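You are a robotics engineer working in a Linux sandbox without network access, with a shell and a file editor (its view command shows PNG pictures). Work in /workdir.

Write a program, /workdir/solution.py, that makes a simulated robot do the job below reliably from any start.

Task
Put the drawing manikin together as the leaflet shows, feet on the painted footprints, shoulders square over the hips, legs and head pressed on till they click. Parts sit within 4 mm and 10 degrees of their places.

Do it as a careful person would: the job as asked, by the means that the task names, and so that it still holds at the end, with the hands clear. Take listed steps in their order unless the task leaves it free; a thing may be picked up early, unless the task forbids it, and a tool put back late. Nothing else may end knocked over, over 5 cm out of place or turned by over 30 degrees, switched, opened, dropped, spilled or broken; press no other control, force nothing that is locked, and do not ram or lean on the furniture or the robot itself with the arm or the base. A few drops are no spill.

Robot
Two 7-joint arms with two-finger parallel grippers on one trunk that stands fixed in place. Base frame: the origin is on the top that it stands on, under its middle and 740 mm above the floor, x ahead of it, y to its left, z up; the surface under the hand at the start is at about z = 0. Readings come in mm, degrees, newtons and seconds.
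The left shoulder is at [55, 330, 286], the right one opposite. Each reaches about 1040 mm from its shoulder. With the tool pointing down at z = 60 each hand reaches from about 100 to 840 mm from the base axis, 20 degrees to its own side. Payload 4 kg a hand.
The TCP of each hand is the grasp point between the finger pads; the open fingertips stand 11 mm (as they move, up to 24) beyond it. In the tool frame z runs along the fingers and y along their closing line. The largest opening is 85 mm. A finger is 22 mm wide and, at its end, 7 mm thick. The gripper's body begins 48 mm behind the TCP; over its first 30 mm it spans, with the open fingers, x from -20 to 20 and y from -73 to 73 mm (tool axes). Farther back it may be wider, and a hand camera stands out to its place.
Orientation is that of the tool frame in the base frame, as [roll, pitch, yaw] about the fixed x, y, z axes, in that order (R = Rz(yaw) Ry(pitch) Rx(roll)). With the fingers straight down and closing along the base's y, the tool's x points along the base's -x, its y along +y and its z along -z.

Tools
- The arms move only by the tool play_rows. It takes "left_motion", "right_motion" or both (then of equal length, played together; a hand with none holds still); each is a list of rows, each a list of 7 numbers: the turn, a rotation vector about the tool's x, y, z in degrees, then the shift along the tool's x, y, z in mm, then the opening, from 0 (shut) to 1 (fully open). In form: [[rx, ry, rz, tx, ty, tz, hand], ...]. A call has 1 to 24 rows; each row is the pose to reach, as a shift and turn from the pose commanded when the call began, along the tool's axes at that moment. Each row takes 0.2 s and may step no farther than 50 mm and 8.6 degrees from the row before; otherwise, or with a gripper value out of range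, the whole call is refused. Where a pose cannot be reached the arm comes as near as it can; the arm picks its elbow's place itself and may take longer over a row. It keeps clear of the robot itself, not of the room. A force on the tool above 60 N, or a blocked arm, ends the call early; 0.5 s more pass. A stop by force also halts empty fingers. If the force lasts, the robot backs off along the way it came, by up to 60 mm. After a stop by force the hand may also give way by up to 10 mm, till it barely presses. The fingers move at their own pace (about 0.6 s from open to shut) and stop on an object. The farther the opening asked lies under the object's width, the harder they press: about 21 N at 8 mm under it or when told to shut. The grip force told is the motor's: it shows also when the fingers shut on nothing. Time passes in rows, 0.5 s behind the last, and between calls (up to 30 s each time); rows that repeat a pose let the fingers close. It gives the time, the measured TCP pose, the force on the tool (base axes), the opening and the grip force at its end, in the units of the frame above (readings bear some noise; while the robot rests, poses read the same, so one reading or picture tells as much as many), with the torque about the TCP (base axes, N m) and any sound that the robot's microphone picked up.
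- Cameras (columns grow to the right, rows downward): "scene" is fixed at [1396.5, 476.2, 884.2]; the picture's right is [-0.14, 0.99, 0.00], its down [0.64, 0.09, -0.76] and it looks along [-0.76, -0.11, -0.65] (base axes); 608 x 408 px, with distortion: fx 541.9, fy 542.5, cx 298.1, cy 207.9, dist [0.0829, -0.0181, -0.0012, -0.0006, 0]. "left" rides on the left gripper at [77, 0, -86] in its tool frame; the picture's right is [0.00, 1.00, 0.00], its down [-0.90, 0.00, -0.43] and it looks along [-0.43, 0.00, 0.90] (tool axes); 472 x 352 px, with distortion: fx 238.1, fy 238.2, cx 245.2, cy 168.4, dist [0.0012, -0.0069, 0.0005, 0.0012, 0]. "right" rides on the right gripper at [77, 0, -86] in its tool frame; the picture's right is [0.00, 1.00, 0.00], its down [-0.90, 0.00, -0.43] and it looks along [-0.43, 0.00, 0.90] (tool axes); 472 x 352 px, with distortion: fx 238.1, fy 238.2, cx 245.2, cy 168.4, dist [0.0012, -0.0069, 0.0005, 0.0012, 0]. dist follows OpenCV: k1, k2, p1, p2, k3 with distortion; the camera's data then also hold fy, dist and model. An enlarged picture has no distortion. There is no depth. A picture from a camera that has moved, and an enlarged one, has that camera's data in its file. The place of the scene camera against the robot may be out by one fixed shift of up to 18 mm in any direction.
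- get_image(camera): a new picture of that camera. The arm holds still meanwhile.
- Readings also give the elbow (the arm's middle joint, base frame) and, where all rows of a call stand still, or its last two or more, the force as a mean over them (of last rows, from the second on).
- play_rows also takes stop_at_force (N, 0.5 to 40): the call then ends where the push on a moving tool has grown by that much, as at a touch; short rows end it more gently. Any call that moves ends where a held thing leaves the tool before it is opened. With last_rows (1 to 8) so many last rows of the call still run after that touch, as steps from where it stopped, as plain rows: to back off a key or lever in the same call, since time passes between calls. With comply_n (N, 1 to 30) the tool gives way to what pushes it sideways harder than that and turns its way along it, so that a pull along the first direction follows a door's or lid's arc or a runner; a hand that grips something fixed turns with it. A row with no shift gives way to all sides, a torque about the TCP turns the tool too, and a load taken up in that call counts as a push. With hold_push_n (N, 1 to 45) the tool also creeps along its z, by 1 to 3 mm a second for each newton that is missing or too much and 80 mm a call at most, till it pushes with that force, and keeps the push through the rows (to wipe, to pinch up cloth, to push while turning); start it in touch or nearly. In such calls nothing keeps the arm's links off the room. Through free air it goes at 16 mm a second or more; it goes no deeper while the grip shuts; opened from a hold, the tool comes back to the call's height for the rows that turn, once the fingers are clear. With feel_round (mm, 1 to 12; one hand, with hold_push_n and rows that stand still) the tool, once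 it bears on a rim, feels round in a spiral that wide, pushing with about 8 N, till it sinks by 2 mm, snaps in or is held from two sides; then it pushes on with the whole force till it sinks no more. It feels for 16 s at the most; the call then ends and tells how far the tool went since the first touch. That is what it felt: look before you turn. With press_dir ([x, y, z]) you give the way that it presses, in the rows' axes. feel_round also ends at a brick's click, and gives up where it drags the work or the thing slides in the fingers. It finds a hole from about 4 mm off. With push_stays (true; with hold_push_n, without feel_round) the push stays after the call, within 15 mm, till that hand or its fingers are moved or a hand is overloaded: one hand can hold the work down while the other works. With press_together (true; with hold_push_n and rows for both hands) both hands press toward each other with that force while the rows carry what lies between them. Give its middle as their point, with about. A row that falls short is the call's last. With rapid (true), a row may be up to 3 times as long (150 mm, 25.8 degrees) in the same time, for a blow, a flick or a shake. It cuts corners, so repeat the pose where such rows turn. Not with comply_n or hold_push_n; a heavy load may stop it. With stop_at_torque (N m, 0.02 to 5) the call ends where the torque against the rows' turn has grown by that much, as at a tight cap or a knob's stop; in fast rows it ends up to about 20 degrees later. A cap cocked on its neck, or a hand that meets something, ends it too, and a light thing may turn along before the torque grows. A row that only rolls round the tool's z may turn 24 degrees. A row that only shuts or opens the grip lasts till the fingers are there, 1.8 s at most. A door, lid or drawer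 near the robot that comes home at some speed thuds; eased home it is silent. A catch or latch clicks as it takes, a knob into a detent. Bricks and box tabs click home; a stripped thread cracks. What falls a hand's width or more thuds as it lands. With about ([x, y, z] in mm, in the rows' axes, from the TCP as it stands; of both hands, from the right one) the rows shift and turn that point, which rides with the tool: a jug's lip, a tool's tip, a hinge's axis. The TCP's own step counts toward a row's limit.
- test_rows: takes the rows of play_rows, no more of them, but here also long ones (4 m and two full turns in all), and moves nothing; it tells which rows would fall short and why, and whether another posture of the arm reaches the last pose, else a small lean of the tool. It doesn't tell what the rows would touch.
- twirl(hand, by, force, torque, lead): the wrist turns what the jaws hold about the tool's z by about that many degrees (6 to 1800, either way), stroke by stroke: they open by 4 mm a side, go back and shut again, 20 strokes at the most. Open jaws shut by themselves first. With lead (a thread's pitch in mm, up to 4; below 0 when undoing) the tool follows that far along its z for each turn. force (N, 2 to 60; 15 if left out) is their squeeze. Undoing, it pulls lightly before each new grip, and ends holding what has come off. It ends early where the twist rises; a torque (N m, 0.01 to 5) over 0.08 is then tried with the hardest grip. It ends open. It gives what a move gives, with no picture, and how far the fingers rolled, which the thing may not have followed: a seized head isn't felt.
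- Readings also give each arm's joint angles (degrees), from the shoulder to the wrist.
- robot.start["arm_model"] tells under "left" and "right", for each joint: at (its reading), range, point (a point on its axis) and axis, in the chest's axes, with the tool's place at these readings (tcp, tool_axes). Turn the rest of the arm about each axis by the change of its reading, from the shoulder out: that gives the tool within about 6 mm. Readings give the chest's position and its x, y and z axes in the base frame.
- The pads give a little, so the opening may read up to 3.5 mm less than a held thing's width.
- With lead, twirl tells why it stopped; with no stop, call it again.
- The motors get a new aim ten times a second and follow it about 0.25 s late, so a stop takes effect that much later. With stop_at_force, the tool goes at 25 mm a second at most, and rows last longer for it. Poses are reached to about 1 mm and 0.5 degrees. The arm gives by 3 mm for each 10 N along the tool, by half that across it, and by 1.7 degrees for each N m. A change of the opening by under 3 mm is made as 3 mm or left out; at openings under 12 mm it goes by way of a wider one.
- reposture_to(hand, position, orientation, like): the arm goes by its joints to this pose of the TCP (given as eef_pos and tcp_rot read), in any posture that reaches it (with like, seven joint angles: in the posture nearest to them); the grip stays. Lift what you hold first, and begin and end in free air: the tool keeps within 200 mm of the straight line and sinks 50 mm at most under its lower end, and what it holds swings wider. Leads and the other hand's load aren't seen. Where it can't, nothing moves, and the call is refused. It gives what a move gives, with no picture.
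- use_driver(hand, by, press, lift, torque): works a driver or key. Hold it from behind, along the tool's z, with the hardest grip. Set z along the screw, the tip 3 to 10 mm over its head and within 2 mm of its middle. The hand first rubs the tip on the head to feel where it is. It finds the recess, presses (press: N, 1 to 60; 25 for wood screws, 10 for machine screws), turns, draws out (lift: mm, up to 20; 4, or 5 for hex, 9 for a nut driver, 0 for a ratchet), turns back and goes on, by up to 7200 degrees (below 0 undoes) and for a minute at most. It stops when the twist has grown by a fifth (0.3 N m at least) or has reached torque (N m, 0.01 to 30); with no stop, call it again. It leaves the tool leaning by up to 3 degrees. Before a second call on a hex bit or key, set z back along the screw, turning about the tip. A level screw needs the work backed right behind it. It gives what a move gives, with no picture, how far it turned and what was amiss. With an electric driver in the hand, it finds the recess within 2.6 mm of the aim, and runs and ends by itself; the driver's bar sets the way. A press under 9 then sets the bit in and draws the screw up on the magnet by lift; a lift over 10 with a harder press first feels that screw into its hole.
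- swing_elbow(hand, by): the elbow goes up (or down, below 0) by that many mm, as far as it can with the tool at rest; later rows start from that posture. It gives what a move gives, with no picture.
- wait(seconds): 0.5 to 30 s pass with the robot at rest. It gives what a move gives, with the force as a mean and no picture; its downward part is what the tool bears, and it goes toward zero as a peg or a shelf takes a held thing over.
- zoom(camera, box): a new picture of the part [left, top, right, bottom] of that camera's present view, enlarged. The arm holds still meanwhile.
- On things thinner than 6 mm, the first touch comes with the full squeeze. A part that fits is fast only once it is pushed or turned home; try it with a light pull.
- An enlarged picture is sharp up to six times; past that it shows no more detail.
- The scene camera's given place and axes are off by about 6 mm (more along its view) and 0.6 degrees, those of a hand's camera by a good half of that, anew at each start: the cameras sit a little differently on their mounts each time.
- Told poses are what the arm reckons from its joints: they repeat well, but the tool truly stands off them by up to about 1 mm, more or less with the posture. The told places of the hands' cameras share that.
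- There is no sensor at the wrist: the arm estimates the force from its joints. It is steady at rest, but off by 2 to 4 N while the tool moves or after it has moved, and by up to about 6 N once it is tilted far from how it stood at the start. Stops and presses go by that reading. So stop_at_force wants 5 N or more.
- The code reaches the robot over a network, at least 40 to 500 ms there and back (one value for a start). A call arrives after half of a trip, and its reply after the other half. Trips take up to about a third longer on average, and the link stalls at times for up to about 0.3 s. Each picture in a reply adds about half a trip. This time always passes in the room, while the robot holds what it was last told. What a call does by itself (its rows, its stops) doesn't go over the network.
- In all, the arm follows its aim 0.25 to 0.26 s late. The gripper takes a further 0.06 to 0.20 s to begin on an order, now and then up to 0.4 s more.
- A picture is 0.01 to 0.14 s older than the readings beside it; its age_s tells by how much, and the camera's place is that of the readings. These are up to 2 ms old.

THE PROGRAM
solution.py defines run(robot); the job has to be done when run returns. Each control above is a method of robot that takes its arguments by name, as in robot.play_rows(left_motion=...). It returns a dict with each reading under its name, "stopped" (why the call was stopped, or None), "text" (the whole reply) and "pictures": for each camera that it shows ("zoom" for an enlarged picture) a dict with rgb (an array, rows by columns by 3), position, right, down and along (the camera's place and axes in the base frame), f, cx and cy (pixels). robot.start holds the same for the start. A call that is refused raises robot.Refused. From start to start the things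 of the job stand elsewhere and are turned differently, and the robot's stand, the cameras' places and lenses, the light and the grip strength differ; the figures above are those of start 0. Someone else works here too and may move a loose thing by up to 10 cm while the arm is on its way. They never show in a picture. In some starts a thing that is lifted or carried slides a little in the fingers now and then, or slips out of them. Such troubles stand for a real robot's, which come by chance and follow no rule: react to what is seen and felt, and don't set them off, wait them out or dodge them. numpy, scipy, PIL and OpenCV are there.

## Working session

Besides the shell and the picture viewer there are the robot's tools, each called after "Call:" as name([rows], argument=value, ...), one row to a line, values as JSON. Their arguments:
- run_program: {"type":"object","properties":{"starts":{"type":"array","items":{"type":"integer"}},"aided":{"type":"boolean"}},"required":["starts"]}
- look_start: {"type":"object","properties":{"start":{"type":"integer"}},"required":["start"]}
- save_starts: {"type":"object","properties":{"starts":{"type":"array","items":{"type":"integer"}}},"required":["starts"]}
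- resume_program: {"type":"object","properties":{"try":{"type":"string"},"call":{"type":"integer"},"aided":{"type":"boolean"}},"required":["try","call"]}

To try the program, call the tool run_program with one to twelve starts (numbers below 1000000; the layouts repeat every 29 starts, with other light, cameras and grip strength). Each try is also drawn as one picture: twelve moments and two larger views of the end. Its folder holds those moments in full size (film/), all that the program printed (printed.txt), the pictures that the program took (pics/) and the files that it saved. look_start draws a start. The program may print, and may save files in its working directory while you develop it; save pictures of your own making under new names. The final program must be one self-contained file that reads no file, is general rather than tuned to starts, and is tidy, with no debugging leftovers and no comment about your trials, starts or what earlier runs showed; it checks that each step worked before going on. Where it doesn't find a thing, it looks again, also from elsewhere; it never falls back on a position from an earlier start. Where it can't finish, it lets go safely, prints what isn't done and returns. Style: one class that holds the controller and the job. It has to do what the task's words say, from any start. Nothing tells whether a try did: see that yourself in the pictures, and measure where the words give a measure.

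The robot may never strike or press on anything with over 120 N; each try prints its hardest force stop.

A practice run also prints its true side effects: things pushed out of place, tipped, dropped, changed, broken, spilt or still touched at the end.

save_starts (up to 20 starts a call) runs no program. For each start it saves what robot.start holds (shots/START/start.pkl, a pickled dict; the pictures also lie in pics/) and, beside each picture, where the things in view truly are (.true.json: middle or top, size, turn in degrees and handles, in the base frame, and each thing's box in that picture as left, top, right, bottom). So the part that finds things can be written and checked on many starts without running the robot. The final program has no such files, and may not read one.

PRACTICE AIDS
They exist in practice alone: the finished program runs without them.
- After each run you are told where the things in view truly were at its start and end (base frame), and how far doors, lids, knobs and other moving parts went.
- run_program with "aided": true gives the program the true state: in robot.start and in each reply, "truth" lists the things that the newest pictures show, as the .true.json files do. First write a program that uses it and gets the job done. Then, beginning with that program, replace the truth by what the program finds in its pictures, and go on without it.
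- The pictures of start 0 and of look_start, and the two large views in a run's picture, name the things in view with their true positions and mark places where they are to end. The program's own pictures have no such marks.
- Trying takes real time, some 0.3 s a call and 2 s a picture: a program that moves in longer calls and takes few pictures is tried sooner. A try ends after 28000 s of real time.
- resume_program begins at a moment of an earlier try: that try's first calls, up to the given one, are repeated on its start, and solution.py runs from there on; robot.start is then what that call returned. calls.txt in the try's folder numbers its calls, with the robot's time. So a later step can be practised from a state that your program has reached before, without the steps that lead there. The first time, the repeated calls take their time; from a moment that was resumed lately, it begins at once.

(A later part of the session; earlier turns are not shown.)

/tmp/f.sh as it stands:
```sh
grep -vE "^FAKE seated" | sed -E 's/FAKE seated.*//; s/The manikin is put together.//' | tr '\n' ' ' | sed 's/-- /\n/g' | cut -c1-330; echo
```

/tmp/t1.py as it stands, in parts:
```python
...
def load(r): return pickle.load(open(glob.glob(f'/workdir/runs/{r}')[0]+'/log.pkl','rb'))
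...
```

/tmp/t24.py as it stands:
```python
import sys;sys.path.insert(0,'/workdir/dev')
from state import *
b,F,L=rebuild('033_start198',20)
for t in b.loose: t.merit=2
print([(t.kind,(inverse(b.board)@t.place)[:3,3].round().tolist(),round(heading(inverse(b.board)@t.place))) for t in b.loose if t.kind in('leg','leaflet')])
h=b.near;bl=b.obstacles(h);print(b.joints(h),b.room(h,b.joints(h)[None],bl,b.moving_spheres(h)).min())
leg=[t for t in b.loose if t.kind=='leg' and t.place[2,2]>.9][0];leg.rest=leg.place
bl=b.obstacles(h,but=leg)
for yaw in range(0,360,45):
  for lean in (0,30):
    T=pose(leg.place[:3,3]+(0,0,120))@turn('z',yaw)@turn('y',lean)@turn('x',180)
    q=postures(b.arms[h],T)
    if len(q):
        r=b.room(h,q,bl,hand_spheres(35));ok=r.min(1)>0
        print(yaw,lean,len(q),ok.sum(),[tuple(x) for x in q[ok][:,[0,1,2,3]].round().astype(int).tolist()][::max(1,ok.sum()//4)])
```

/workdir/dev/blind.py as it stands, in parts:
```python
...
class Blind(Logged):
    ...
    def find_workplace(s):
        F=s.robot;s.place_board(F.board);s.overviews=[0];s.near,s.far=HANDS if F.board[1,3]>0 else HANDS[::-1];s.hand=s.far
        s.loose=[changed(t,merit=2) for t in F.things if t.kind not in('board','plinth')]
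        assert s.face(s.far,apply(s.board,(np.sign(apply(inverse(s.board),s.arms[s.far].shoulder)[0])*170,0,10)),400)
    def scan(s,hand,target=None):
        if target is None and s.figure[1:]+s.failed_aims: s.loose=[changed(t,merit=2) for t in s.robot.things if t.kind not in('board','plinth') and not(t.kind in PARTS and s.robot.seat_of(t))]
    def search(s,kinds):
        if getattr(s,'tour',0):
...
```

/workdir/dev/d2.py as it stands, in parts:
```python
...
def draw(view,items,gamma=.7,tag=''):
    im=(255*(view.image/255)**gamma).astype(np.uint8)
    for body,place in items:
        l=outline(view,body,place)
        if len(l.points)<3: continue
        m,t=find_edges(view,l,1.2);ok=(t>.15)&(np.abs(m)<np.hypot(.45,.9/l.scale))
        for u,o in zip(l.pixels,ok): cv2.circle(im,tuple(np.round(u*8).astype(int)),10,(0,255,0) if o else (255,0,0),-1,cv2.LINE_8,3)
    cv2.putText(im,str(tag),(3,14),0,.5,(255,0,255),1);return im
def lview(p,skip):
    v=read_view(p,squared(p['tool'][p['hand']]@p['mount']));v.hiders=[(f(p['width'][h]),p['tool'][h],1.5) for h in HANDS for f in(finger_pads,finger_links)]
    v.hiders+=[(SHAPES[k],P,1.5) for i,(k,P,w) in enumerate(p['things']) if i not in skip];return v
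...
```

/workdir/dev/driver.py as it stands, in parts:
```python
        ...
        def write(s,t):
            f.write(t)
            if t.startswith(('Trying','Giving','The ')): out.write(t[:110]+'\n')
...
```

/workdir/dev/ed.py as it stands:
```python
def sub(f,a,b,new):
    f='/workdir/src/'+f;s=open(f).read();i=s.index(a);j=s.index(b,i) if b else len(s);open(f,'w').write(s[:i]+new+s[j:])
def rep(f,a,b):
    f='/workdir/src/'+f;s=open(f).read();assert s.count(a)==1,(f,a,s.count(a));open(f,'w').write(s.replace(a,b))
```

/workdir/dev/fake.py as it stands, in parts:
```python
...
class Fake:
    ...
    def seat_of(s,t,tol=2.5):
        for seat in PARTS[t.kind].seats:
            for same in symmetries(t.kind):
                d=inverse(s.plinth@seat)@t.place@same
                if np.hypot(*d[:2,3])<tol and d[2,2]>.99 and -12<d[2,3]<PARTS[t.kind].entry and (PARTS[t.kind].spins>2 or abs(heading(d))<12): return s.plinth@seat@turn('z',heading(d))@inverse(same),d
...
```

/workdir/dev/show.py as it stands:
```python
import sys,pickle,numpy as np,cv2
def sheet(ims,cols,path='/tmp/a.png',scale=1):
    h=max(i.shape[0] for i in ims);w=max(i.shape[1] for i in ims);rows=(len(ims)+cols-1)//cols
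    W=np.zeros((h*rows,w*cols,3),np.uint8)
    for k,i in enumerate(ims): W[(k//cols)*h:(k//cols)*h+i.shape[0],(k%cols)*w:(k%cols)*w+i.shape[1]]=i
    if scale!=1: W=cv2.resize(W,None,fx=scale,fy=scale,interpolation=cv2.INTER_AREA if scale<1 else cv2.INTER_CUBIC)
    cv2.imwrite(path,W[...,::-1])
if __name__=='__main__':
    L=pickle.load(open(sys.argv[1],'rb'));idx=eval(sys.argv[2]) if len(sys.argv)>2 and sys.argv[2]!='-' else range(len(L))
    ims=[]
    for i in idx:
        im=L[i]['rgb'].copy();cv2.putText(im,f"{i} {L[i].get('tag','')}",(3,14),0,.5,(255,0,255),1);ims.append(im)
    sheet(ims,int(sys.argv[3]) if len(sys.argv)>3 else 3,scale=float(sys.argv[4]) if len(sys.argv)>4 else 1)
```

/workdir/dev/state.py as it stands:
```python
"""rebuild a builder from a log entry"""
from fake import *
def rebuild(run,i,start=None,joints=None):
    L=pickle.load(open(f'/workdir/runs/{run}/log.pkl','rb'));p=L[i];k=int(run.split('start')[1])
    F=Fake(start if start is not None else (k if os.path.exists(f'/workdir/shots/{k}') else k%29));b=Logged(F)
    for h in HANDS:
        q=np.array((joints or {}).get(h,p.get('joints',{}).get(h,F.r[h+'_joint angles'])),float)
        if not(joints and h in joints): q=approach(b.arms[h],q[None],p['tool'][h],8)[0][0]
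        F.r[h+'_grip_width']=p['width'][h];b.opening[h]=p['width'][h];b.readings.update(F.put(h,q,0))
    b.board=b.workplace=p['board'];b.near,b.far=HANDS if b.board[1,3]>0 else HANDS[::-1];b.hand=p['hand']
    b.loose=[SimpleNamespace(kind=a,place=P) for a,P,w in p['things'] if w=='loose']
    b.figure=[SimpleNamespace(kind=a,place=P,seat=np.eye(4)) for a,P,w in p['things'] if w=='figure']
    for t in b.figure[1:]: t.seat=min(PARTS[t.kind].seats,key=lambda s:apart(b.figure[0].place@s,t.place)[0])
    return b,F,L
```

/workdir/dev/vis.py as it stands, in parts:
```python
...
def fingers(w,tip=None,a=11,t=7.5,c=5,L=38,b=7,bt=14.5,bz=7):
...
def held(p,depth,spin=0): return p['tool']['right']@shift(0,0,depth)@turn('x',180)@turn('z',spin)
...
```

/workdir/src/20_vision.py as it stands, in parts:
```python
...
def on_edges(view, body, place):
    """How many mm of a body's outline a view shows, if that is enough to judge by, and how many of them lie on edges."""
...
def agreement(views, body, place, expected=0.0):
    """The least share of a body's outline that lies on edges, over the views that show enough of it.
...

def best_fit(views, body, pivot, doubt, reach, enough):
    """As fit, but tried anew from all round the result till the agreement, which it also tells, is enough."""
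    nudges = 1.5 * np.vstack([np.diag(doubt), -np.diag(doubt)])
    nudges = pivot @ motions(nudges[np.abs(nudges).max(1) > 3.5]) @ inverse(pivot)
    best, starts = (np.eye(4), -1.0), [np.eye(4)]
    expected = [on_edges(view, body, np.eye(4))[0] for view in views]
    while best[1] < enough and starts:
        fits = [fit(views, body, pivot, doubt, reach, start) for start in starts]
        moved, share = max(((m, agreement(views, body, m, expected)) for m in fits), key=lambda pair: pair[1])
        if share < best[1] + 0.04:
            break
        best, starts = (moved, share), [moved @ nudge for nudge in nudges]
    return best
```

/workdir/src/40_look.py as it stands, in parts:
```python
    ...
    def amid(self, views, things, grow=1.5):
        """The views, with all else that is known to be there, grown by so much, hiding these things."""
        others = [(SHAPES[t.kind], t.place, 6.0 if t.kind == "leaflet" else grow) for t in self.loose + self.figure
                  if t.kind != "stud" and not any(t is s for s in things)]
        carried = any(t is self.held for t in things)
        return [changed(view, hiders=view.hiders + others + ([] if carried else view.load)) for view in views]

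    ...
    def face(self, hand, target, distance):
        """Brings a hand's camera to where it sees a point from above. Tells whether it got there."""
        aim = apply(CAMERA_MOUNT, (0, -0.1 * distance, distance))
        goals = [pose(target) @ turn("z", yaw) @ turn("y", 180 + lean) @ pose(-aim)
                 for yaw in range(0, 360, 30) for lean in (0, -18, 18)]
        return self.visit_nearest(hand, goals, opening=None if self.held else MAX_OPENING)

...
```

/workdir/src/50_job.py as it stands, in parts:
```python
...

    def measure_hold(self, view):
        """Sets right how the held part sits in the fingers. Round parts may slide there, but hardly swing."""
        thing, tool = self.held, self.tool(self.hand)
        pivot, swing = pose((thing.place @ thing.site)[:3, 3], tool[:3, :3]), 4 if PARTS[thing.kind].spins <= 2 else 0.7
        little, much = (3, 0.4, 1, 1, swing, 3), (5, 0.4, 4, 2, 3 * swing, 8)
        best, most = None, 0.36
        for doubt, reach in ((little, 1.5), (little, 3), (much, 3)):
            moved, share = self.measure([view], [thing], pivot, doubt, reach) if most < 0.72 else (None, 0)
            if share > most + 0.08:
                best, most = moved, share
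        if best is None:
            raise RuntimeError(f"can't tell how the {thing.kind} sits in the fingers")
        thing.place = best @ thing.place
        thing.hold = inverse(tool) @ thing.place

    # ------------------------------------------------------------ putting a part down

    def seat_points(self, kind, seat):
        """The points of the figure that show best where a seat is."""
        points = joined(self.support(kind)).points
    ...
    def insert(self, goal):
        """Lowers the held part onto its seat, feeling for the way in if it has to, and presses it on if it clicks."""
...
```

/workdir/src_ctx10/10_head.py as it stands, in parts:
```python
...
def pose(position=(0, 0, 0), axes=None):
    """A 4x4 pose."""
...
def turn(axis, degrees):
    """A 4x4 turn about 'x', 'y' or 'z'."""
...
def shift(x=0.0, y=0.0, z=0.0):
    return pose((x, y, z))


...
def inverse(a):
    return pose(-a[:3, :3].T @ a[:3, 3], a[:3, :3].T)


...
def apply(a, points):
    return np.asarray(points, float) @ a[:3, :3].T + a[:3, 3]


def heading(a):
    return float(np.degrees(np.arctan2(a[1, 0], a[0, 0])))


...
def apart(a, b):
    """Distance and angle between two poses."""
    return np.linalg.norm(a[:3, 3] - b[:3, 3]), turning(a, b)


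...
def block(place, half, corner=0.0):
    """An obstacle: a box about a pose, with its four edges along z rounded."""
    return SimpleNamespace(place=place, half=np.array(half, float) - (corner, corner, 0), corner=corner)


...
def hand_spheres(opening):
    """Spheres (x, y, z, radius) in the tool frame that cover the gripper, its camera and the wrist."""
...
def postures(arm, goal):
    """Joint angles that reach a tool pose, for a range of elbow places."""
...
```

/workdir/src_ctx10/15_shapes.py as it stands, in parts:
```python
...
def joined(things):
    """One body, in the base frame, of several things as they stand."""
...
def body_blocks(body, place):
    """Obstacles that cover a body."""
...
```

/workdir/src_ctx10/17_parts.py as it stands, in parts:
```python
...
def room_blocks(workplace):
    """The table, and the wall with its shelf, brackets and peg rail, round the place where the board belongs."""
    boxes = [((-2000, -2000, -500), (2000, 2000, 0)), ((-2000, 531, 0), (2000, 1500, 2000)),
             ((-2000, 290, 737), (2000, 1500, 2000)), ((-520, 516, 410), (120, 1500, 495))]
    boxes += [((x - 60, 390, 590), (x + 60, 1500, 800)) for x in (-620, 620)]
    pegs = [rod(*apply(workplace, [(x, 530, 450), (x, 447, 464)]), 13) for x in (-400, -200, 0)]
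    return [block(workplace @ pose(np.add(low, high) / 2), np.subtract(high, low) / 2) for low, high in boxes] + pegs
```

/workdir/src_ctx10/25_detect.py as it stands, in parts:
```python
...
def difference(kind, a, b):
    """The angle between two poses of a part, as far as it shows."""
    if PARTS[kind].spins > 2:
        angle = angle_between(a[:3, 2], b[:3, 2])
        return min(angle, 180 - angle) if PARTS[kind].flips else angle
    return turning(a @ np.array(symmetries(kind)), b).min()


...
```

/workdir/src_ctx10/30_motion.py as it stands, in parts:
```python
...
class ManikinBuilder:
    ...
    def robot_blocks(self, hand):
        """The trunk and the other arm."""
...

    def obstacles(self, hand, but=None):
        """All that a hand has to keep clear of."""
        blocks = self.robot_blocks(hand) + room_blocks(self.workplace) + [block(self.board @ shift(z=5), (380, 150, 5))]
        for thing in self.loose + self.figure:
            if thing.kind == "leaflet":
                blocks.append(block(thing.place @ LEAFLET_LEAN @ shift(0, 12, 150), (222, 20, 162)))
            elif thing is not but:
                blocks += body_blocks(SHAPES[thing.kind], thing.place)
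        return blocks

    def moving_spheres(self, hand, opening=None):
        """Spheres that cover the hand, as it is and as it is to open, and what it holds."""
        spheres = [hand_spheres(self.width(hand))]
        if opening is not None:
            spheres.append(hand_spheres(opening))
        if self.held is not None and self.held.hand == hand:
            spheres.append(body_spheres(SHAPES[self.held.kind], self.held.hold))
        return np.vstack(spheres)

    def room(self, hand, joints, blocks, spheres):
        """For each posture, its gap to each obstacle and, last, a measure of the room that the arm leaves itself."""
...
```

```bash
cd /workdir/dev; grep -n "LINK_MARGIN\|LEAFLET_LEAN =\|SWING\b.*=\|\"leaflet\"" ../src/1*.py; cat >> /tmp/t24.py <<'E'
print('---');lf=[t for t in b.loose if t.kind=='leaflet'][0]
idx=[i for i,x in enumerate(bl) if np.allclose(x.half[[0,2]],(222,162))][0]
T=pose(leg.place[:3,3]+(0,0,120))@turn('z',90)@turn('x',180);q=postures(b.arms[h],T);r=b.room(h,q,bl,hand_spheres(35))
tight=[block(lf.place@LEAFLET_LEAN@shift(0,2,148.5),(210,2,148.5))];r2=b.room(h,q,tight,hand_spheres(35))
for a,x,y in zip(q,r,r2):
    if a[5]>0: print(a.round().astype(int),'leaflet',round(x[idx]),'true',round(y[0]),'other',round(np.delete(x,idx).min()),np.delete(x,idx).argmin())
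# leaflet accuracy over runs
import re
for d in sorted(glob.glob('/workdir/runs/03[23]*')):
    L=pickle.load(open(d+'/log.pkl','rb'));P=[t[1] for t in L[-1]['things'] if t[0]=='leaflet'][0]
    print(d[-3:],(P@shift(0,96.5,0))[:2,3].round().astype(int),round(heading(P)),end='; ')
E
OMP_NUM_THREADS=1 python3 /tmp/t24.py | sed -n '/^---/,$p'
```

```text
../src/10_head.py:18:LINK_MARGIN = 8.0  # more room for the arm's links, whose places are known less well than the hand's
../src/10_head.py:20:SWING = 10.0  # more room for the hand while the arm changes its posture
../src/15_shapes.py:125:LEAFLET_LEAN = turn("x", -26)
../src/15_shapes.py:136:    "leaflet": form([solid("white", *(apply(LEAFLET_LEAN, rectangle(z, 210, 2, at=(0, 2))) for z in (0, 297)))]),
---
[ 166  -72 -100   44  -71   96  148] leaflet -12 true -2 other 28 49
[ 165  -68 -112   44  -59   91  146] leaflet -12 true -1 other 35 49
[ 163  -65 -125   45  -48   87  143] leaflet -13 true -1 other 46 49
[ 160  -62 -138   45  -37   83  139] leaflet -14 true -1 other 60 0
[ 156  -59 -151   45  -25   80  134] leaflet -15 true -1 other 60 0
[ 151  -58 -166   46  -12   78  129] leaflet -17 true -2 other 32 49
[141 -58 166  46  13  77 118] leaflet -22 true -5 other 32 49
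[137 -60 151  47  25  78 112] leaflet -25 true -7 other 60 0
[133 -62 138  47  37  81 107] leaflet -28 true -10 other 60 0
[130 -66 125  47  49  84 103] leaflet -31 true -13 other 60 0
[128 -69 112  47  60  89  99] leaflet -35 true -16 other 60 0
[127 -74 100  47  71  94  96] leaflet -38 true -20 other 60 0
178 [ 261 -554] 129; 179 [ 306 -604] 140; 180 [ 305 -613] 138; 183 [ 308 -615] 130; 188 [ 256 -565] 135; 189 [249 570] 38; 191 [314 598] 42; 193 [ 282 -607] 145; 194 [ 306 -583] 139; 195 [230 566] 41; 196 [290 553] 44; 197 [281 590] 36; 198 [ 251 -519] 135; 199 [ 265 -587] 132; 200 [ 227 -564] 130; 201 [ 256 -574] 146; 202 [279 540] 45; 
```

```bash
cd /workdir/dev; python3 - <<'E'
from ed import *
sub('30_motion.py','    def obstacles(self','    def moving_spheres','''    def obstacles(self, hand, but=None):
        """All that a hand has to keep clear of. The leaflet gets a wide berth unless attempts keep failing."""
        blocks = self.robot_blocks(hand) + room_blocks(self.workplace) + [block(self.board @ shift(z=5), (380, 150, 5))]
        berth = np.interp(len(self.failed_aims), (0, 2, 6), (12, 3, -5))
        for thing in self.loose + self.figure:
            if thing.kind == "leaflet":
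                blocks.append(block(thing.place @ LEAFLET_LEAN @ shift(0, 12, 150), (210 + berth, 14 + berth / 2, 149 + berth)))
            elif thing is not but:
                blocks += body_blocks(SHAPES[thing.kind], thing.place)
        return blocks

''')
E
sed -n 1,45p fake.py | cut -c1-220; cat > /tmp/t25.py <<'E'
import sys;sys.path.insert(0,'/workdir/dev')
from fake import *
out=[]
for k in sorted(int(x) for x in os.listdir('/workdir/shots')):
    try: F=Fake(k)
    except Exception as e: continue
    lf=[t for t in F.things if t.kind=='leaflet']
    if lf:
        P=inverse(F.board)@lf[0].place;e=1 if F.board[1,3]<0 else -1
        out.append((round(P[1,3]),k,k%29,round(e*P[0,3]),round(e*heading(P))))
print(sorted(out))
E
python3 /tmp/t25.py
```

```text
"""stand-in for the robot: kinematics, ray-cast pictures, crude grasping, seating, slips"""
import pickle,json,os
from exp import *
COL={'light':(200,155,104),'dark':(112,85,66),'steel':(150,152,158),'black':(35,35,38),'white':(235,235,235),'hole':(25,18,12),'grey':(128,128,128)}
def load_truth(k):
    T={}
    for c in['scene','left','right']:
        for t in json.load(open(f'/workdir/shots/{k}/pics/000_{c}.true.json'))['things']: T[(t['name'],tuple(t['centre']))]=t
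    return list(T.values())
def render(items,C,f,c,size):
    W,H=size;v=SimpleNamespace(camera=C,f=f,centre=np.array(c),size=np.array(size))
    u=np.stack(np.meshgrid((np.arange(W)-c[0])/f,(np.arange(H)-c[1])/f),-1);rays=(u@C[:3,:2].T+C[:3,2]).astype(np.float32)
    depth=np.where(rays[...,2]<-.01,-C[2,3]/np.minimum(rays[...,2],-.01),1e5);im=np.empty((H,W,3),np.float32);im[:]=(178,160,134);L=unit((.3,.4,1))
    for body,place in items:
        back=inverse(place);eye=apply(back,C[:3,3])
        for pc in body.pieces:
            m=paint(v,apply(place,pc.points),blank(v))>0
            if not m.any(): continue
            pl=pc.planes[pc.planes[:,:3]@eye+pc.planes[:,3]>0]
            if not len(pl): continue
            n=(pl[:,:3]@place[:3,:3].T).astype(np.float32);t=(-(pl[:,:3]@eye+pl[:,3])).astype(np.float32)/np.minimum(rays[m]@n.T,-1e-3)
            k=t.argmax(1);d=np.minimum(t[np.arange(len(k)),k],np.linalg.norm(pc.points-eye,axis=1).max());ok=d<depth[m];idx=tuple(a[ok] for a in np.nonzero(m))
            depth[idx]=d[ok];im[idx]=np.array(COL[pc.tone])*(.62+.38*np.clip(n[k[ok]]@L,-.3,1))[:,None]
        for mk in body.marks:
            if mk.tone=='crease': continue
            P=apply(place,mk.points+mk.lift*(abs(mk.lift[2])>1)*.0);nz=place[:3,:3]@unit(mk.lift)
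            if (C[:3,3]-P[0])@nz<=0: continue
            m=paint(v,P,blank(v))>0;t=((P[0]+place[:3,:3]@mk.lift-C[:3,3])@nz)/np.minimum(rays[m]@nz,-1e-3)
            ok=np.abs(t-depth[m])<1.;im[tuple(a[ok] for a in np.nonzero(m))]=COL[mk.tone]
    return np.clip(cv2.GaussianBlur(im,(0,0),.5)+np.random.default_rng(0).normal(0,1.5,im.shape),0,255).astype(np.uint8)
class Fake:
    class Refused(Exception): pass
    def __init__(s,k,slip=(),lying=(),seed=0):
        s.rng=np.random.default_rng(seed);s.slip=list(slip)
        s.start=pickle.load(open(f'/workdir/shots/{k}/start.pkl','rb'));T=s.start['truth']=load_truth(k)
        s.r={k:v for k,v in s.start.items() if k not in('pictures','truth','arm_model')}
        chest=pose(s.start['chest position'],np.array(s.start['chest axes']).T);s.arms={h:read_arm(s.start['arm_model'][h],chest,s.r[h+'_joint angles']) for h in HANDS}
        b=[t for t in T if kind_of(t)=='board'][0];s.board=pose([*b['centre'][:2],0])@turn('z',b['yaw'])
        s.things=[SimpleNamespace(kind=kind_of(t),place=s.guess(t)) for t in T if kind_of(t) not in('board','plinth','arm')]
        s.plinth=s.board@PLINTH_ON_BOARD
        s.things+=[SimpleNamespace(kind=a,place=b) for a,b in[('rack',s.board@RACK_ON_BOARD),('plinth',s.plinth),('board',s.board)]+[('arm',s.board@x) for x in RACK_SLOTS]]
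        for kind in PARTS:
            while sum(t.kind==kind for t in s.things)<ORDER.count(kind): s.things.append(SimpleNamespace(kind=kind,place=s.board@shift(-150,-90,10)));print('ADDED',kind)
        for kind in lying: s.scatter([t for t in s.things if t.kind==kind][0],apply(s.board,(0,0,0)),250)
        s.held=None;s.r['clock']=0.;s.repost=0;s.text=''
ADDED neck
ADDED neck
ADDED neck
[(172, 13, 13, -108, -1), (172, 71, 13, -108, -1), (172, 2014, 13, -108, -1), (172, 2043, 13, -108, -1), (173, 28, 28, -26, 0), (173, 2029, 28, -26, 0), (173, 2058, 28, -26, 0), (174, 22, 22, -30, 2), (174, 2023, 22, -30, 2), (174, 2052, 22, -30, 2), (179, 24, 24, 0, 0), (179, 2025, 24, 0, 0), (179, 2054, 24, 0, 0), (182, 20, 20, -75, 3), (182, 165, 20, -72, 4), (182, 2021, 20, -72, 4), (182, 2050, 20, -75, 3), (184, 12, 12, -120, -1), (184, 70, 12, -119, -1), (184, 2013, 12, -120, -1), (184, 2042, 12, -119, -1), (185, 69, 11, -36, -1), (185, 500000, 11, -36, -1), (186, 7, 7, -120, -2), (186, 11, 11, -35, -1), (186, 65, 7, -120, -2), (186, 2008, 7, -120, -2), (186, 2012, 11, -35, -1), (186, 2037, 7, -120, -2), (186, 2041, 11, -35, -1), (191, 17, 17, -89, 4), (191, 75, 17, -89, 4), (191, 2018, 17, -89, 4), (191, 2047, 17, -89, 4), (197, 4, 4, -138, -7), (197, 62, 4, -138, -7), (197, 2005, 4, -138, -7), (197, 2034, 4, -138, -7), (201, 1, 1, -97, 2), (201, 5, 5, -86, 5), (201, 30, 1, -97, 2), (201, 59, 1, -97, 2), (201, 63, 5, -86, 5), (201, 88, 1, -97, 2), (201, 121, 5, -86, 5), (201, 2002, 1, -97, 2), (201, 2006, 5, -86, 5), (201, 2031, 1, -97, 2), (201, 2035, 5, -86, 5), (203, 10, 10, -90, 7), (203, 39, 10, -90, 7), (203, 68, 10, -90, 7), (203, 2011, 10, -90, 7), (203, 2040, 10, -90, 7), (204, 9, 9, -112, -5), (204, 67, 9, -110, -5), (204, 2010, 9, -112, -5), (204, 2039, 9, -110, -5),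 (208, 6, 6, -93, 3), (208, 14, 14, -29, 0), (208, 64, 6, -94, 3), (208, 72, 14, -29, 0), (208, 1000, 14, -29, 0), (208, 2007, 6, -94, 3), (208, 2015, 14, -30, 0), (208, 2036, 6, -93, 3), (208, 2044, 14, -29, 0), (209, 2, 2, -26, 4), (209, 31, 2, -26, 4), (209, 60, 2, -26, 4), (209, 2003, 2, -26, 4), (209, 2032, 2, -26, 4), (212, 23, 23, -46, 9), (212, 2024, 23, -46, 9), (212, 2053, 23, -46, 9), (213, 27, 27, -16, 11), (213, 2028, 27, -16, 11), (213, 2057, 27, -16, 11), (214, 18, 18, -43, -3), (214, 76, 18, -43, -3), (214, 134, 18, -43, -3), (214, 2019, 18, -43, -3), (214, 2048, 18, -43, -3), (215, 25, 25, -57, -3), (215, 2017, 16, -90, -4), (215, 2026, 25, -58, -3), (215, 2046, 16, -90, -4), (215, 2055, 25, -57, -3), (216, 16, 16, -89, -4), (216, 74, 16, -89, -4), (217, 15, 15, -19, 7), (217, 73, 15, -19, 7), (217, 2045, 15, -19, 7), (219, 0, 0, -57, 4), (219, 19, 19, -56, 11), (219, 29, 0, -57, 4), (219, 58, 0, -57, 4), (219, 77, 19, -56, 11), (219, 145, 0, -57, 4), (219, 2001, 0, -57, 4), (219, 2020, 19, -56, 11), (219, 2030, 0, -57, 4), (219, 2049, 19, -56, 11), (223, 3, 3, -70, -9), (223, 21, 21, -4, 5), (223, 61, 3, -70, -9), (223, 2004, 3, -70, -9), (223, 2022, 21, -4, 5), (223, 2033, 3, -70, -9), (223, 2051, 21, -4, 5), (224, 66, 8, -27, 3), (224, 2009, 8, -27, 3), (225, 8, 8, -26, 3), (225, 2038, 8, -26, 3), (226, 26, 26, -18, -6), (226, 2027, 26, -17, -6), (226, 2056, 26, -18, -6)]
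```

Call:
save_starts(starts=[198,199,183,179])

```text
shots/198: start.pkl, pics/000_scene.true.json, pics/000_right.true.json, pics/000_left.true.json
shots/199: start.pkl, pics/000_scene.true.json, pics/000_right.true.json, pics/000_left.true.json
shots/183: start.pkl, pics/000_scene.true.json, pics/000_right.true.json, pics/000_left.true.json
shots/179: start.pkl, pics/000_scene.true.json, pics/000_right.true.json, pics/000_left.true.json
```

```bash
cd /workdir/dev; python3 - <<'E'
s=open('blind.py').read()
s=s.replace("""        assert s.face(s.far""","""        s.fudge()
        assert s.face(s.far""").replace("""and s.robot.seat_of(t))]
""","""and s.robot.seat_of(t))];s.fudge()
    def fudge(s):
        d=float(os.environ.get('LF',0));e=np.sign(apply(inverse(s.board),s.arms[s.near].shoulder)[0])
        for t in s.loose:
            if t.kind=='leaflet': t.place=t.place@shift(e*d,-d/2,0)
""")
open('blind.py','w').write(s)
E
export OMP_NUM_THREADS=1; (LF=8 NF=15 python3 blind.py "[198,2025]" > /tmp/b1.txt 2>&1 &); cat > /tmp/t26.py <<'E'
import sys;sys.path.insert(0,'/workdir/dev')
from d2 import *
L=pickle.load(open('/workdir/runs/025_start176/log.pkl','rb'));ims=[]
for i in (67,122):
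    p=L[i];k,P,_=[t for t in p['things'] if t[2]=='held'][0];Q=[t for t in L[i+1]['things'] if t[2]=='held'][0][1]
    v=lview(p,[n for n,t in enumerate(p['things']) if t[2]=='held'])
    for X in(P,Q): ims.append(draw(v,[(SHAPES[k],X)],tag=f'{i} {np.round(on_edges(v,SHAPES[k],X))}'))
sheet(ims,4)
E
python3 /tmp/t26.py; grep -n "measure_hold \(67\|122\|124\)" ../runs/025_start176/detail.txt
```

```text
96:       fit measure_hold 67 ['leg'] [ 0.1 -0.2 -0.1] [ 0.2  4.7 -0.1] 0.38
97:       fit measure_hold 67 ['leg'] [-2.4 -0.1 -0.3] [0.2 4.5 0.2] 0.45
98:       fit measure_hold 67 ['leg'] [ 3.4 -0.5 -5.4] [ 1.3  4.3 -1.2] 0.58
254:       fit measure_hold 122 ['arm'] [-0.8 -0.   0. ] [ 0.2 -4.8  0.7] 0.2
255:       fit measure_hold 122 ['arm'] [ 4.  -0.2  0.1] [-0.  -2.9 -2.7] 0.26
256:       fit measure_hold 122 ['arm'] [ 3.5 -0.3  0.4] [ -0.  -36.4  -4.1] 0.54
269:       fit measure_hold 124 ['arm'] [-0.1 -0.   0.1] [-0.   1.6 -0.5] 0.15
270:       fit measure_hold 124 ['arm'] [-1.3 -1.4  0.6] [ 0.8 -6.9 -6.1] 0.53
271:       fit measure_hold 124 ['arm'] [-2.4 -0.6  1.9] [ -0.1 -10.7 -11.5] 0.54
```

View /tmp/a.png

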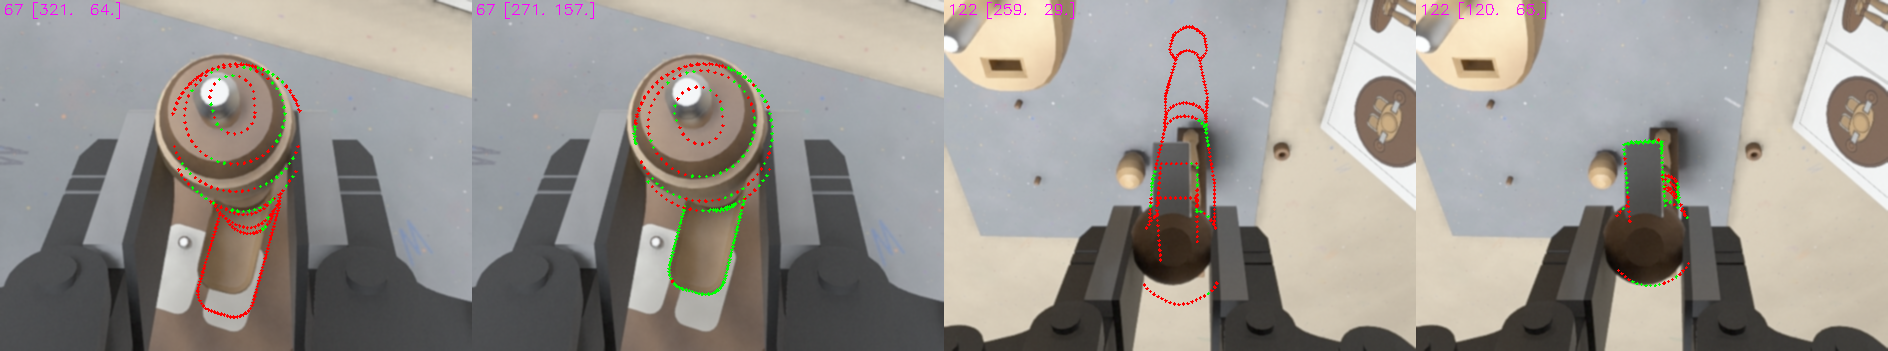

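```bash
cd /workdir/dev; cat > holdset.py <<'E'
"""logged views of held parts with their (checked) true holds -> /tmp/holdset.pkl"""
from d2 import *
S=[]
for r in sorted(glob.glob('/workdir/runs/0*/log.pkl')):
    name=r.split('/')[-2]
    if name<'016': continue
    try: L=pickle.load(open(r,'rb'))
    except Exception: continue
    for i,p in enumerate(L[:-1]):
        h=[t for t in p['things'] if t[2]=='held']
        if not h or p['tag']!='look_at' or L[i+1]['tag']!='bring_over': continue
        k,P,_=h[0];Q=[t for t in L[i+1]['things'] if t[2]=='held'][0][1]
        if (name[-3:],k) in(('195','arm'),('202','arm'),('179','arm'),('196','arm'),('153','neck'),('158','arm')): continue
        S.append(dict(name=name,i=i,kind=k,prior=P,true=Q,p={a:p[a] for a in('rgb','f','cx','cy','tool','hand','mount','width','things')}))
pickle.dump(S,open('/tmp/holdset.pkl','wb'));print(len(S))
E
cat > holdtest.py <<'E'
from d2 import *
S=pickle.load(open('/tmp/holdset.pkl','rb'));kinds=sys.argv[1].split(',');stride=int(sys.argv[2])
class B(ManikinBuilder):
    def __init__(s): pass
    def tool(s,h): return s.T
for kind in kinds:
  for mode in('none','slide','big'):
    if mode=='big' and kind!='arm': continue
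    res=[];t0=time.time();rng=np.random.default_rng(1);bad=[]
    for e in [e for n,e in enumerate([e for e in S if e['kind']==kind]) if n%stride==0 or e['name']=='025_start176']:
        p=e['p'];b=B();b.T=p['tool'][p['hand']];b.hand=p['hand'];b.figure=[]
        b.loose=[SimpleNamespace(kind=a,place=Q) for a,Q,w in p['things'] if w!='held']
        site=min((shift(x,0,z) for x,z,*_ in PARTS[kind].sites),key=lambda s:apart(e['true']@s,b.T)[0]);pv=pose((e['true']@site)[:3,3],b.T[:3,:3])
        sw=rng.uniform(-1,1)*(8 if PARTS[kind].spins<=2 else 1) if mode=='slide' else rng.choice([-1,1])*rng.uniform(12,38)
        m=shift(rng.uniform(-4,4),0,rng.uniform(-5,5))@turn('y',sw)
        P=e['prior'] if mode=='none' else pv@m@inverse(pv)@e['true']@site@turn('z',rng.uniform(-12,12)*(kind in LIMBS))@inverse(site)
        b.held=SimpleNamespace(kind=kind,place=P.copy(),site=site)
        try:
            b.measure_hold(lview(p,range(99)));d,a=apart(b.held.place,e['true']);a=difference(kind,b.held.place,e['true'])
            res.append(0 if d<2.2 and a<6 else 1 if d<4 and a<10 else 2)
        except RuntimeError: res.append(3)
        if res[-1]>1 and mode=='none': bad.append((e['name'][-3:],e['i'],res[-1]))
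    print(kind,mode,'good/fair/wrong/none',np.bincount(res,minlength=4),round((time.time()-t0)/len(res),1),'s',bad,flush=True)
E
export OMP_NUM_THREADS=1; python3 holdset.py; python3 holdtest.py arm,leg 2; cat /tmp/b1.txt | bash /tmp/f.sh
```

```text
476
arm none good/fair/wrong/none [46  0  0  1] 2.6 s [('176', 122, 3)]
arm slide good/fair/wrong/none [24 14  9  0] 4.7 s []
Still running in the background as job /tmp/bash_jobs.1000/2f268e1aa70f (pid 11739).
```

```bash
cat /tmp/bash_jobs.1000/2f268e1aa70f/stdout | cut -c1-900; uptime; cat /tmp/b1.txt | sed -E 's/FAKE seated (\w+).*/[\1]/' | tr '\n' ' ' | cut -c1-2500; ps aux --sort=-%cpu | head -5 | cut -c1-150
```

```text
476
arm none good/fair/wrong/none [46  0  0  1] 2.6 s [('176', 122, 3)]
arm slide good/fair/wrong/none [24 14  9  0] 4.7 s []
arm big good/fair/wrong/none [11  4 31  1] 5.5 s []
leg none good/fair/wrong/none [62  0  0  1] 1.0 s [('176', 67, 3)]
leg slide good/fair/wrong/none [38 15 10  0] 4.7 s []
/tmp/built_11720.py:1006: UserWarning: Gimbal lock detected. Setting third angle to zero since it is not possible to uniquely determine all angles.   reply = getattr(self.robot, name)(**arguments) 
198 grip leg None; plan stand_off ['leg'] None 13; Trying again: the arm finds no way there. grip leg None; grip leg None; plan stand_off ['leg'] None 15; Trying again: the arm finds no way there. grip leg None; plan stand_off ['leg'] None 13; Trying again: the arm finds no way there. grip leg None; grip leg None; grip leg None;
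2025 grip leg None; plan stand_off ['leg'] None 13; Trying again: the arm finds no way there. grip leg None; grip leg None; plan stand_off ['leg'] None 16; Trying again: the arm finds no way there. grip leg None; plan stand_off ['leg'] None 13; Trying again: the arm finds no way there. grip leg None; grip leg None; grip leg None

 10:51:07 up 14:00,  0 users,  load average: 0.85, 1.31, 1.51
/tmp/built_11720.py:1006: UserWarning: Gimbal lock detected. Setting third angle to zero since it is not possible to uniquely determine all angles.   reply = getattr(self.robot, name)(**arguments) -- 198 grip leg None; plan stand_off ['leg'] None 13; Trying again: the arm finds no way there. grip leg None; grip leg None; plan stand_off ['leg'] None 15; Trying again: the arm finds no way there. grip leg None; plan stand_off ['leg'] None 13; Trying again: the arm finds no way there. grip leg None; grip leg None; grip leg None; [leg] grip leg None; grip leg None; Trying again: the hand has no room to take the leg. grip leg None; plan stand_off ['leg'] None 17; Trying again: the arm finds no way there. grip leg None; grip leg None; Trying again: the hand has no room to take the leg. grip leg None; plan stand_off ['leg'] 6 10; grip leg None; FAKE set down leg [-181.1   58.8   10. ] [ 0. -0.  1.] [leg] grip hips (135, 30); [hips] [ball] [chest] [arm] [arm] grip neck (230, 30); plan stand_off ['neck'] 4 28; plan stand_off ['neck'] 2 11; [neck] [head] The manikin is put together. END 452.2 cpu 357 rep 47 seated 9 -- 2025 grip leg None; plan stand_off ['leg'] None 13; Trying again: the arm finds no way there. grip leg None; grip leg None; plan stand_off ['leg'] None 16; Trying again: the arm finds no way there. grip leg None; plan stand_off ['leg'] None 13; Trying again: the arm finds no way there.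 grip leg None; grip leg None; grip leg None; [leg] grip leg None; grip leg None; Trying again: the hand has no room to take the leg. grip leg None; plan stand_off ['leg'] None 16; Trying again: the arm finds no way there. grip leg None; grip leg None; Trying again: the hand has no room to take the leg. grip leg None; plan stand_off ['leg'] 6 8; grip leg None; FAKE set down leg [-181.1   58.8   10. ] [-0. -0.  1.] [leg] grip hips (135, 30); [hips] [ball] [chest] [arm] [arm] grip neck (230, 30); plan stand_off ['neck'] 7 24; plan stand_off ['neck'] 10 20; [neck] [head] The manikin is put together. END 483.1 cpu 365 rep 59 seated 9 
USER       PID %CPU %MEM    VSZ   RSS TTY      STAT START   TIME COMMAND
root      4753  0.3  0.0      0     0 ?        I    01:15   2:08 [kdamond.0]
root         1  0.2  0.3  67840 15328 ?        S<Ll Dec23   2:17 /process_api --firecracker-init --addr 0.0.0.0:2024 --max-ws-buffer-size 32768 --bloc
root     11862  0.0  0.0      0     0 ?        I    10:50   0:00 [kworker/0:0-virtio_vsock]
```

```bash
cd /workdir/dev; python3 - <<'E'
s=open('holdtest.py').read()
s=s.replace("for mode in('none','slide','big'):","for mode in sys.argv[3].split(','):")
s=s.replace("""        except RuntimeError: res.append(3)
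""","""            if res[-1]==2 and len(sys.argv)>4:
                v=b.amid([lview(p,range(99))],[b.held])[0];D=inverse(pv)@b.held.place@inverse(e['true'])@pv
                print('  ',e['name'][-3:],e['i'],'err',D[:3,3],Rotation.from_matrix(D[:3,:3]).as_rotvec(degrees=True),'got',np.round(on_edges(v,SHAPES[kind],b.held.place)),'true',np.round(on_edges(v,SHAPES[kind],e['true'])),'prior',np.round(on_edges(v,SHAPES[kind],P)))
        except RuntimeError: res.append(3)
""")
open('holdtest.py','w').write(s)
E
export OMP_NUM_THREADS=1; (python3 holdtest.py leg 3 slide v > /tmp/h2.txt &) ; python3 holdtest.py arm 3 slide v; cat /tmp/h2.txt
```

```text
   155 145 err [-3.3 -0.1  2.3] [ 0.   1.8 -0.2] got [227. 176.] true [220. 177.] prior [229. 111.]
   176 683 err [ 0.1 -0.3 -0.9] [10.5 -2.6  0.4] got [259. 196.] true [264. 192.] prior [277. 105.]
   193 95 err [-3.4  0.   3.3] [ 0.   2.7 -0.9] got [199. 146.] true [198. 164.] prior [192.  77.]
arm slide good/fair/wrong/none [18 12  3  0] 3.2 s []
```

```bash
sleep 45; cat /tmp/h2.txt; cd /workdir/dev;  export OMP_NUM_THREADS=1; python3 holdtest.py arm 4 big v
```

```text
   153 86 err [ 2.6 -0.1 -3.9] [ -3.4 -37.3   0.6] got [85. 75.] true [196. 157.] prior [77. 35.]
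   161 84 err [ 5.2  0.  -7. ] [  3.5 -27.1  -1.3] got [103.  72.] true [233. 180.] prior [74. 20.]
   176 685 err [-0.5  0.  -5.2] [ -3.3 -12.8  -0.5] got [276. 165.] true [261. 189.] prior [278. 106.]
   182 78 err [ 3.4 -0.  -5.2] [  4.4 -39.4  -0.3] got [84. 60.] true [231. 186.] prior [76. 26.]
   185 127 err [-1.2 -0.   1.4] [ 1.  10.6 -0. ] got [223. 123.] true [225. 139.] prior [170.  38.]
   178 113 err [ 2.9 -0.1 -2.6] [  0.9 -31.   -3. ] got [91. 67.] true [226. 152.] prior [78. 26.]
   180 93 err [ 3.1  0.  -3.1] [-0.4 38.   1. ] got [149.  66.] true [192. 152.] prior [144.  64.]
   183 105 err [ 3.6 -0.  -4.7] [  1.2 -26.6  -3.9] got [111.  61.] true [214. 127.] prior [144.  29.]
   188 101 err [-2.4 -0.1  3.6] [ 0.5 31.4 -6.2] got [178.  88.] true [223. 158.] prior [146.  43.]
   189 89 err [-3.6  0.1  6.9] [ -4.6 -34.7  -1.6] got [81. 61.] true [224. 135.] prior [87. 14.]
   191 87 err [-3.1 -0.   6.3] [ -2.8 -32.7  -0.6] got [83. 70.] true [222. 143.] prior [88. 28.]
   193 103 err [ 3.6  0.1 -4.4] [ 0.1 -9.5  2. ] got [204. 112.] true [221. 139.] prior [192.  24.]
   197 86 err [-1.3 -0.2  3.6] [  1.2 -32.2   0.8] got [88. 73.] true [230. 137.] prior [108.  13.]
   200 123 err [-1.2  0.   1.3] [ 0.4 12.8  0.6] got [218. 119.] true [230. 146.] prior [209.  53.]
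arm big good/fair/wrong/none [ 4  5 14  3] 5.0 s []
```

```bash
cd /workdir/dev; python3 - <<'E'
from ed import *
rep('20_vision.py','''def best_fit(views, body, pivot, doubt, reach, enough):
    """As fit, but tried anew from all round the result till the agreement, which it also tells, is enough."""
''','''def best_fit(views, body, pivot, doubt, reach, enough, others=()):
    """As fit, but tried from other starts too, and anew from all round the result till the agreement is enough.

    Also tells that agreement."""
''')
rep('20_vision.py',"(np.eye(4), -1.0), [np.eye(4)]","(np.eye(4), -1.0), [np.eye(4), *others]")
sub('50_job.py','    def measure_hold(','    # ------------------------------------------------------------ putting','''    def measure_hold(self, view):
        """Sets right how the held part sits in the fingers. Any part may slide there, and a limb may swing far."""
        thing, tool = self.held, self.tool(self.hand)
        views, body = self.amid([view], [thing]), joined([thing])
        pivot, swing = pose((thing.place @ thing.site)[:3, 3], tool[:3, :3]), 4 if PARTS[thing.kind].spins <= 2 else 0.7
        little, much = (3, 0.4, 1, 1, swing, 3), (5, 0.4, 4, 2, 3 * swing, 8)
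        swung = [pivot @ turn("y", angle) @ inverse(pivot) for angle in range(-39, 40, 6) if thing.kind in LIMBS]
        best, most = None, 0.3
        for doubt, reach, starts in ((little, 1.5, []), (little, 3, []), (much, 3, []), (much, 4, swung)):
            if most < (0.55 if starts else 0.72):
                moved, share = best_fit(views, body, pivot, doubt, reach, 0.8, starts)
                if share > most + 0.08:
                    best, most = moved, share
        if best is None:
            raise RuntimeError(f"can't tell how the {thing.kind} sits in the fingers")
        thing.place = best @ thing.place
        thing.hold = inverse(tool) @ thing.place

''')
s=open('holdtest.py').read()
s=s.replace("        b.held=SimpleNamespace(kind=kind,place=P.copy(),site=site)\n","""        b.held=SimpleNamespace(kind=kind,place=P.copy(),site=site)
        if mode=='big' and on_edges(lview(p,range(99)),SHAPES[kind],P)[0]<140: continue
""")
open('holdtest.py','w').write(s)
E
export OMP_NUM_THREADS=1; (python3 holdtest.py leg 3 none,slide v > /tmp/h2.txt &) ; python3 holdtest.py arm 3 none,big v; cat /tmp/h2.txt
```

```text
arm none good/fair/wrong/none [33  0  0  0] 2.1 s []
   153 97 err [-1.4  0.   1.6] [-0.4  9.4 -2.1] got [222. 125.] true [226. 152.] prior [176.  64.]
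   165 116 err [-1.5 -0.   1.4] [  1.5 -25.6  -0.1] got [118.  75.] true [128.  94.] prior [178.  27.]
   176 122 err [ 1.1 -0.1 -1.6] [  7.8 -21.5   0.6] got [101.  56.] true [120.  65.] prior [169.  27.]
   176 124 err [-0.9 -0.1  1.2] [  1.8 -11.5  -3.7] got [88. 70.] true [113.  60.] prior [145.  34.]
   178 104 err [-2.4  0.1  3.3] [-1.3 32.2 -3.2] got [137.  68.] true [195. 151.] prior [134.  41.]
   183 103 err [ 2.9  0.2 -4.4] [ 0.  -0.8  2.9] got [218. 158.] true [213. 181.] prior [182.  12.]
arm big good/fair/wrong/none [8 6 6 0] 6.3 s []
leg none good/fair/wrong/none [43  1  0  0] 1.0 s []
```

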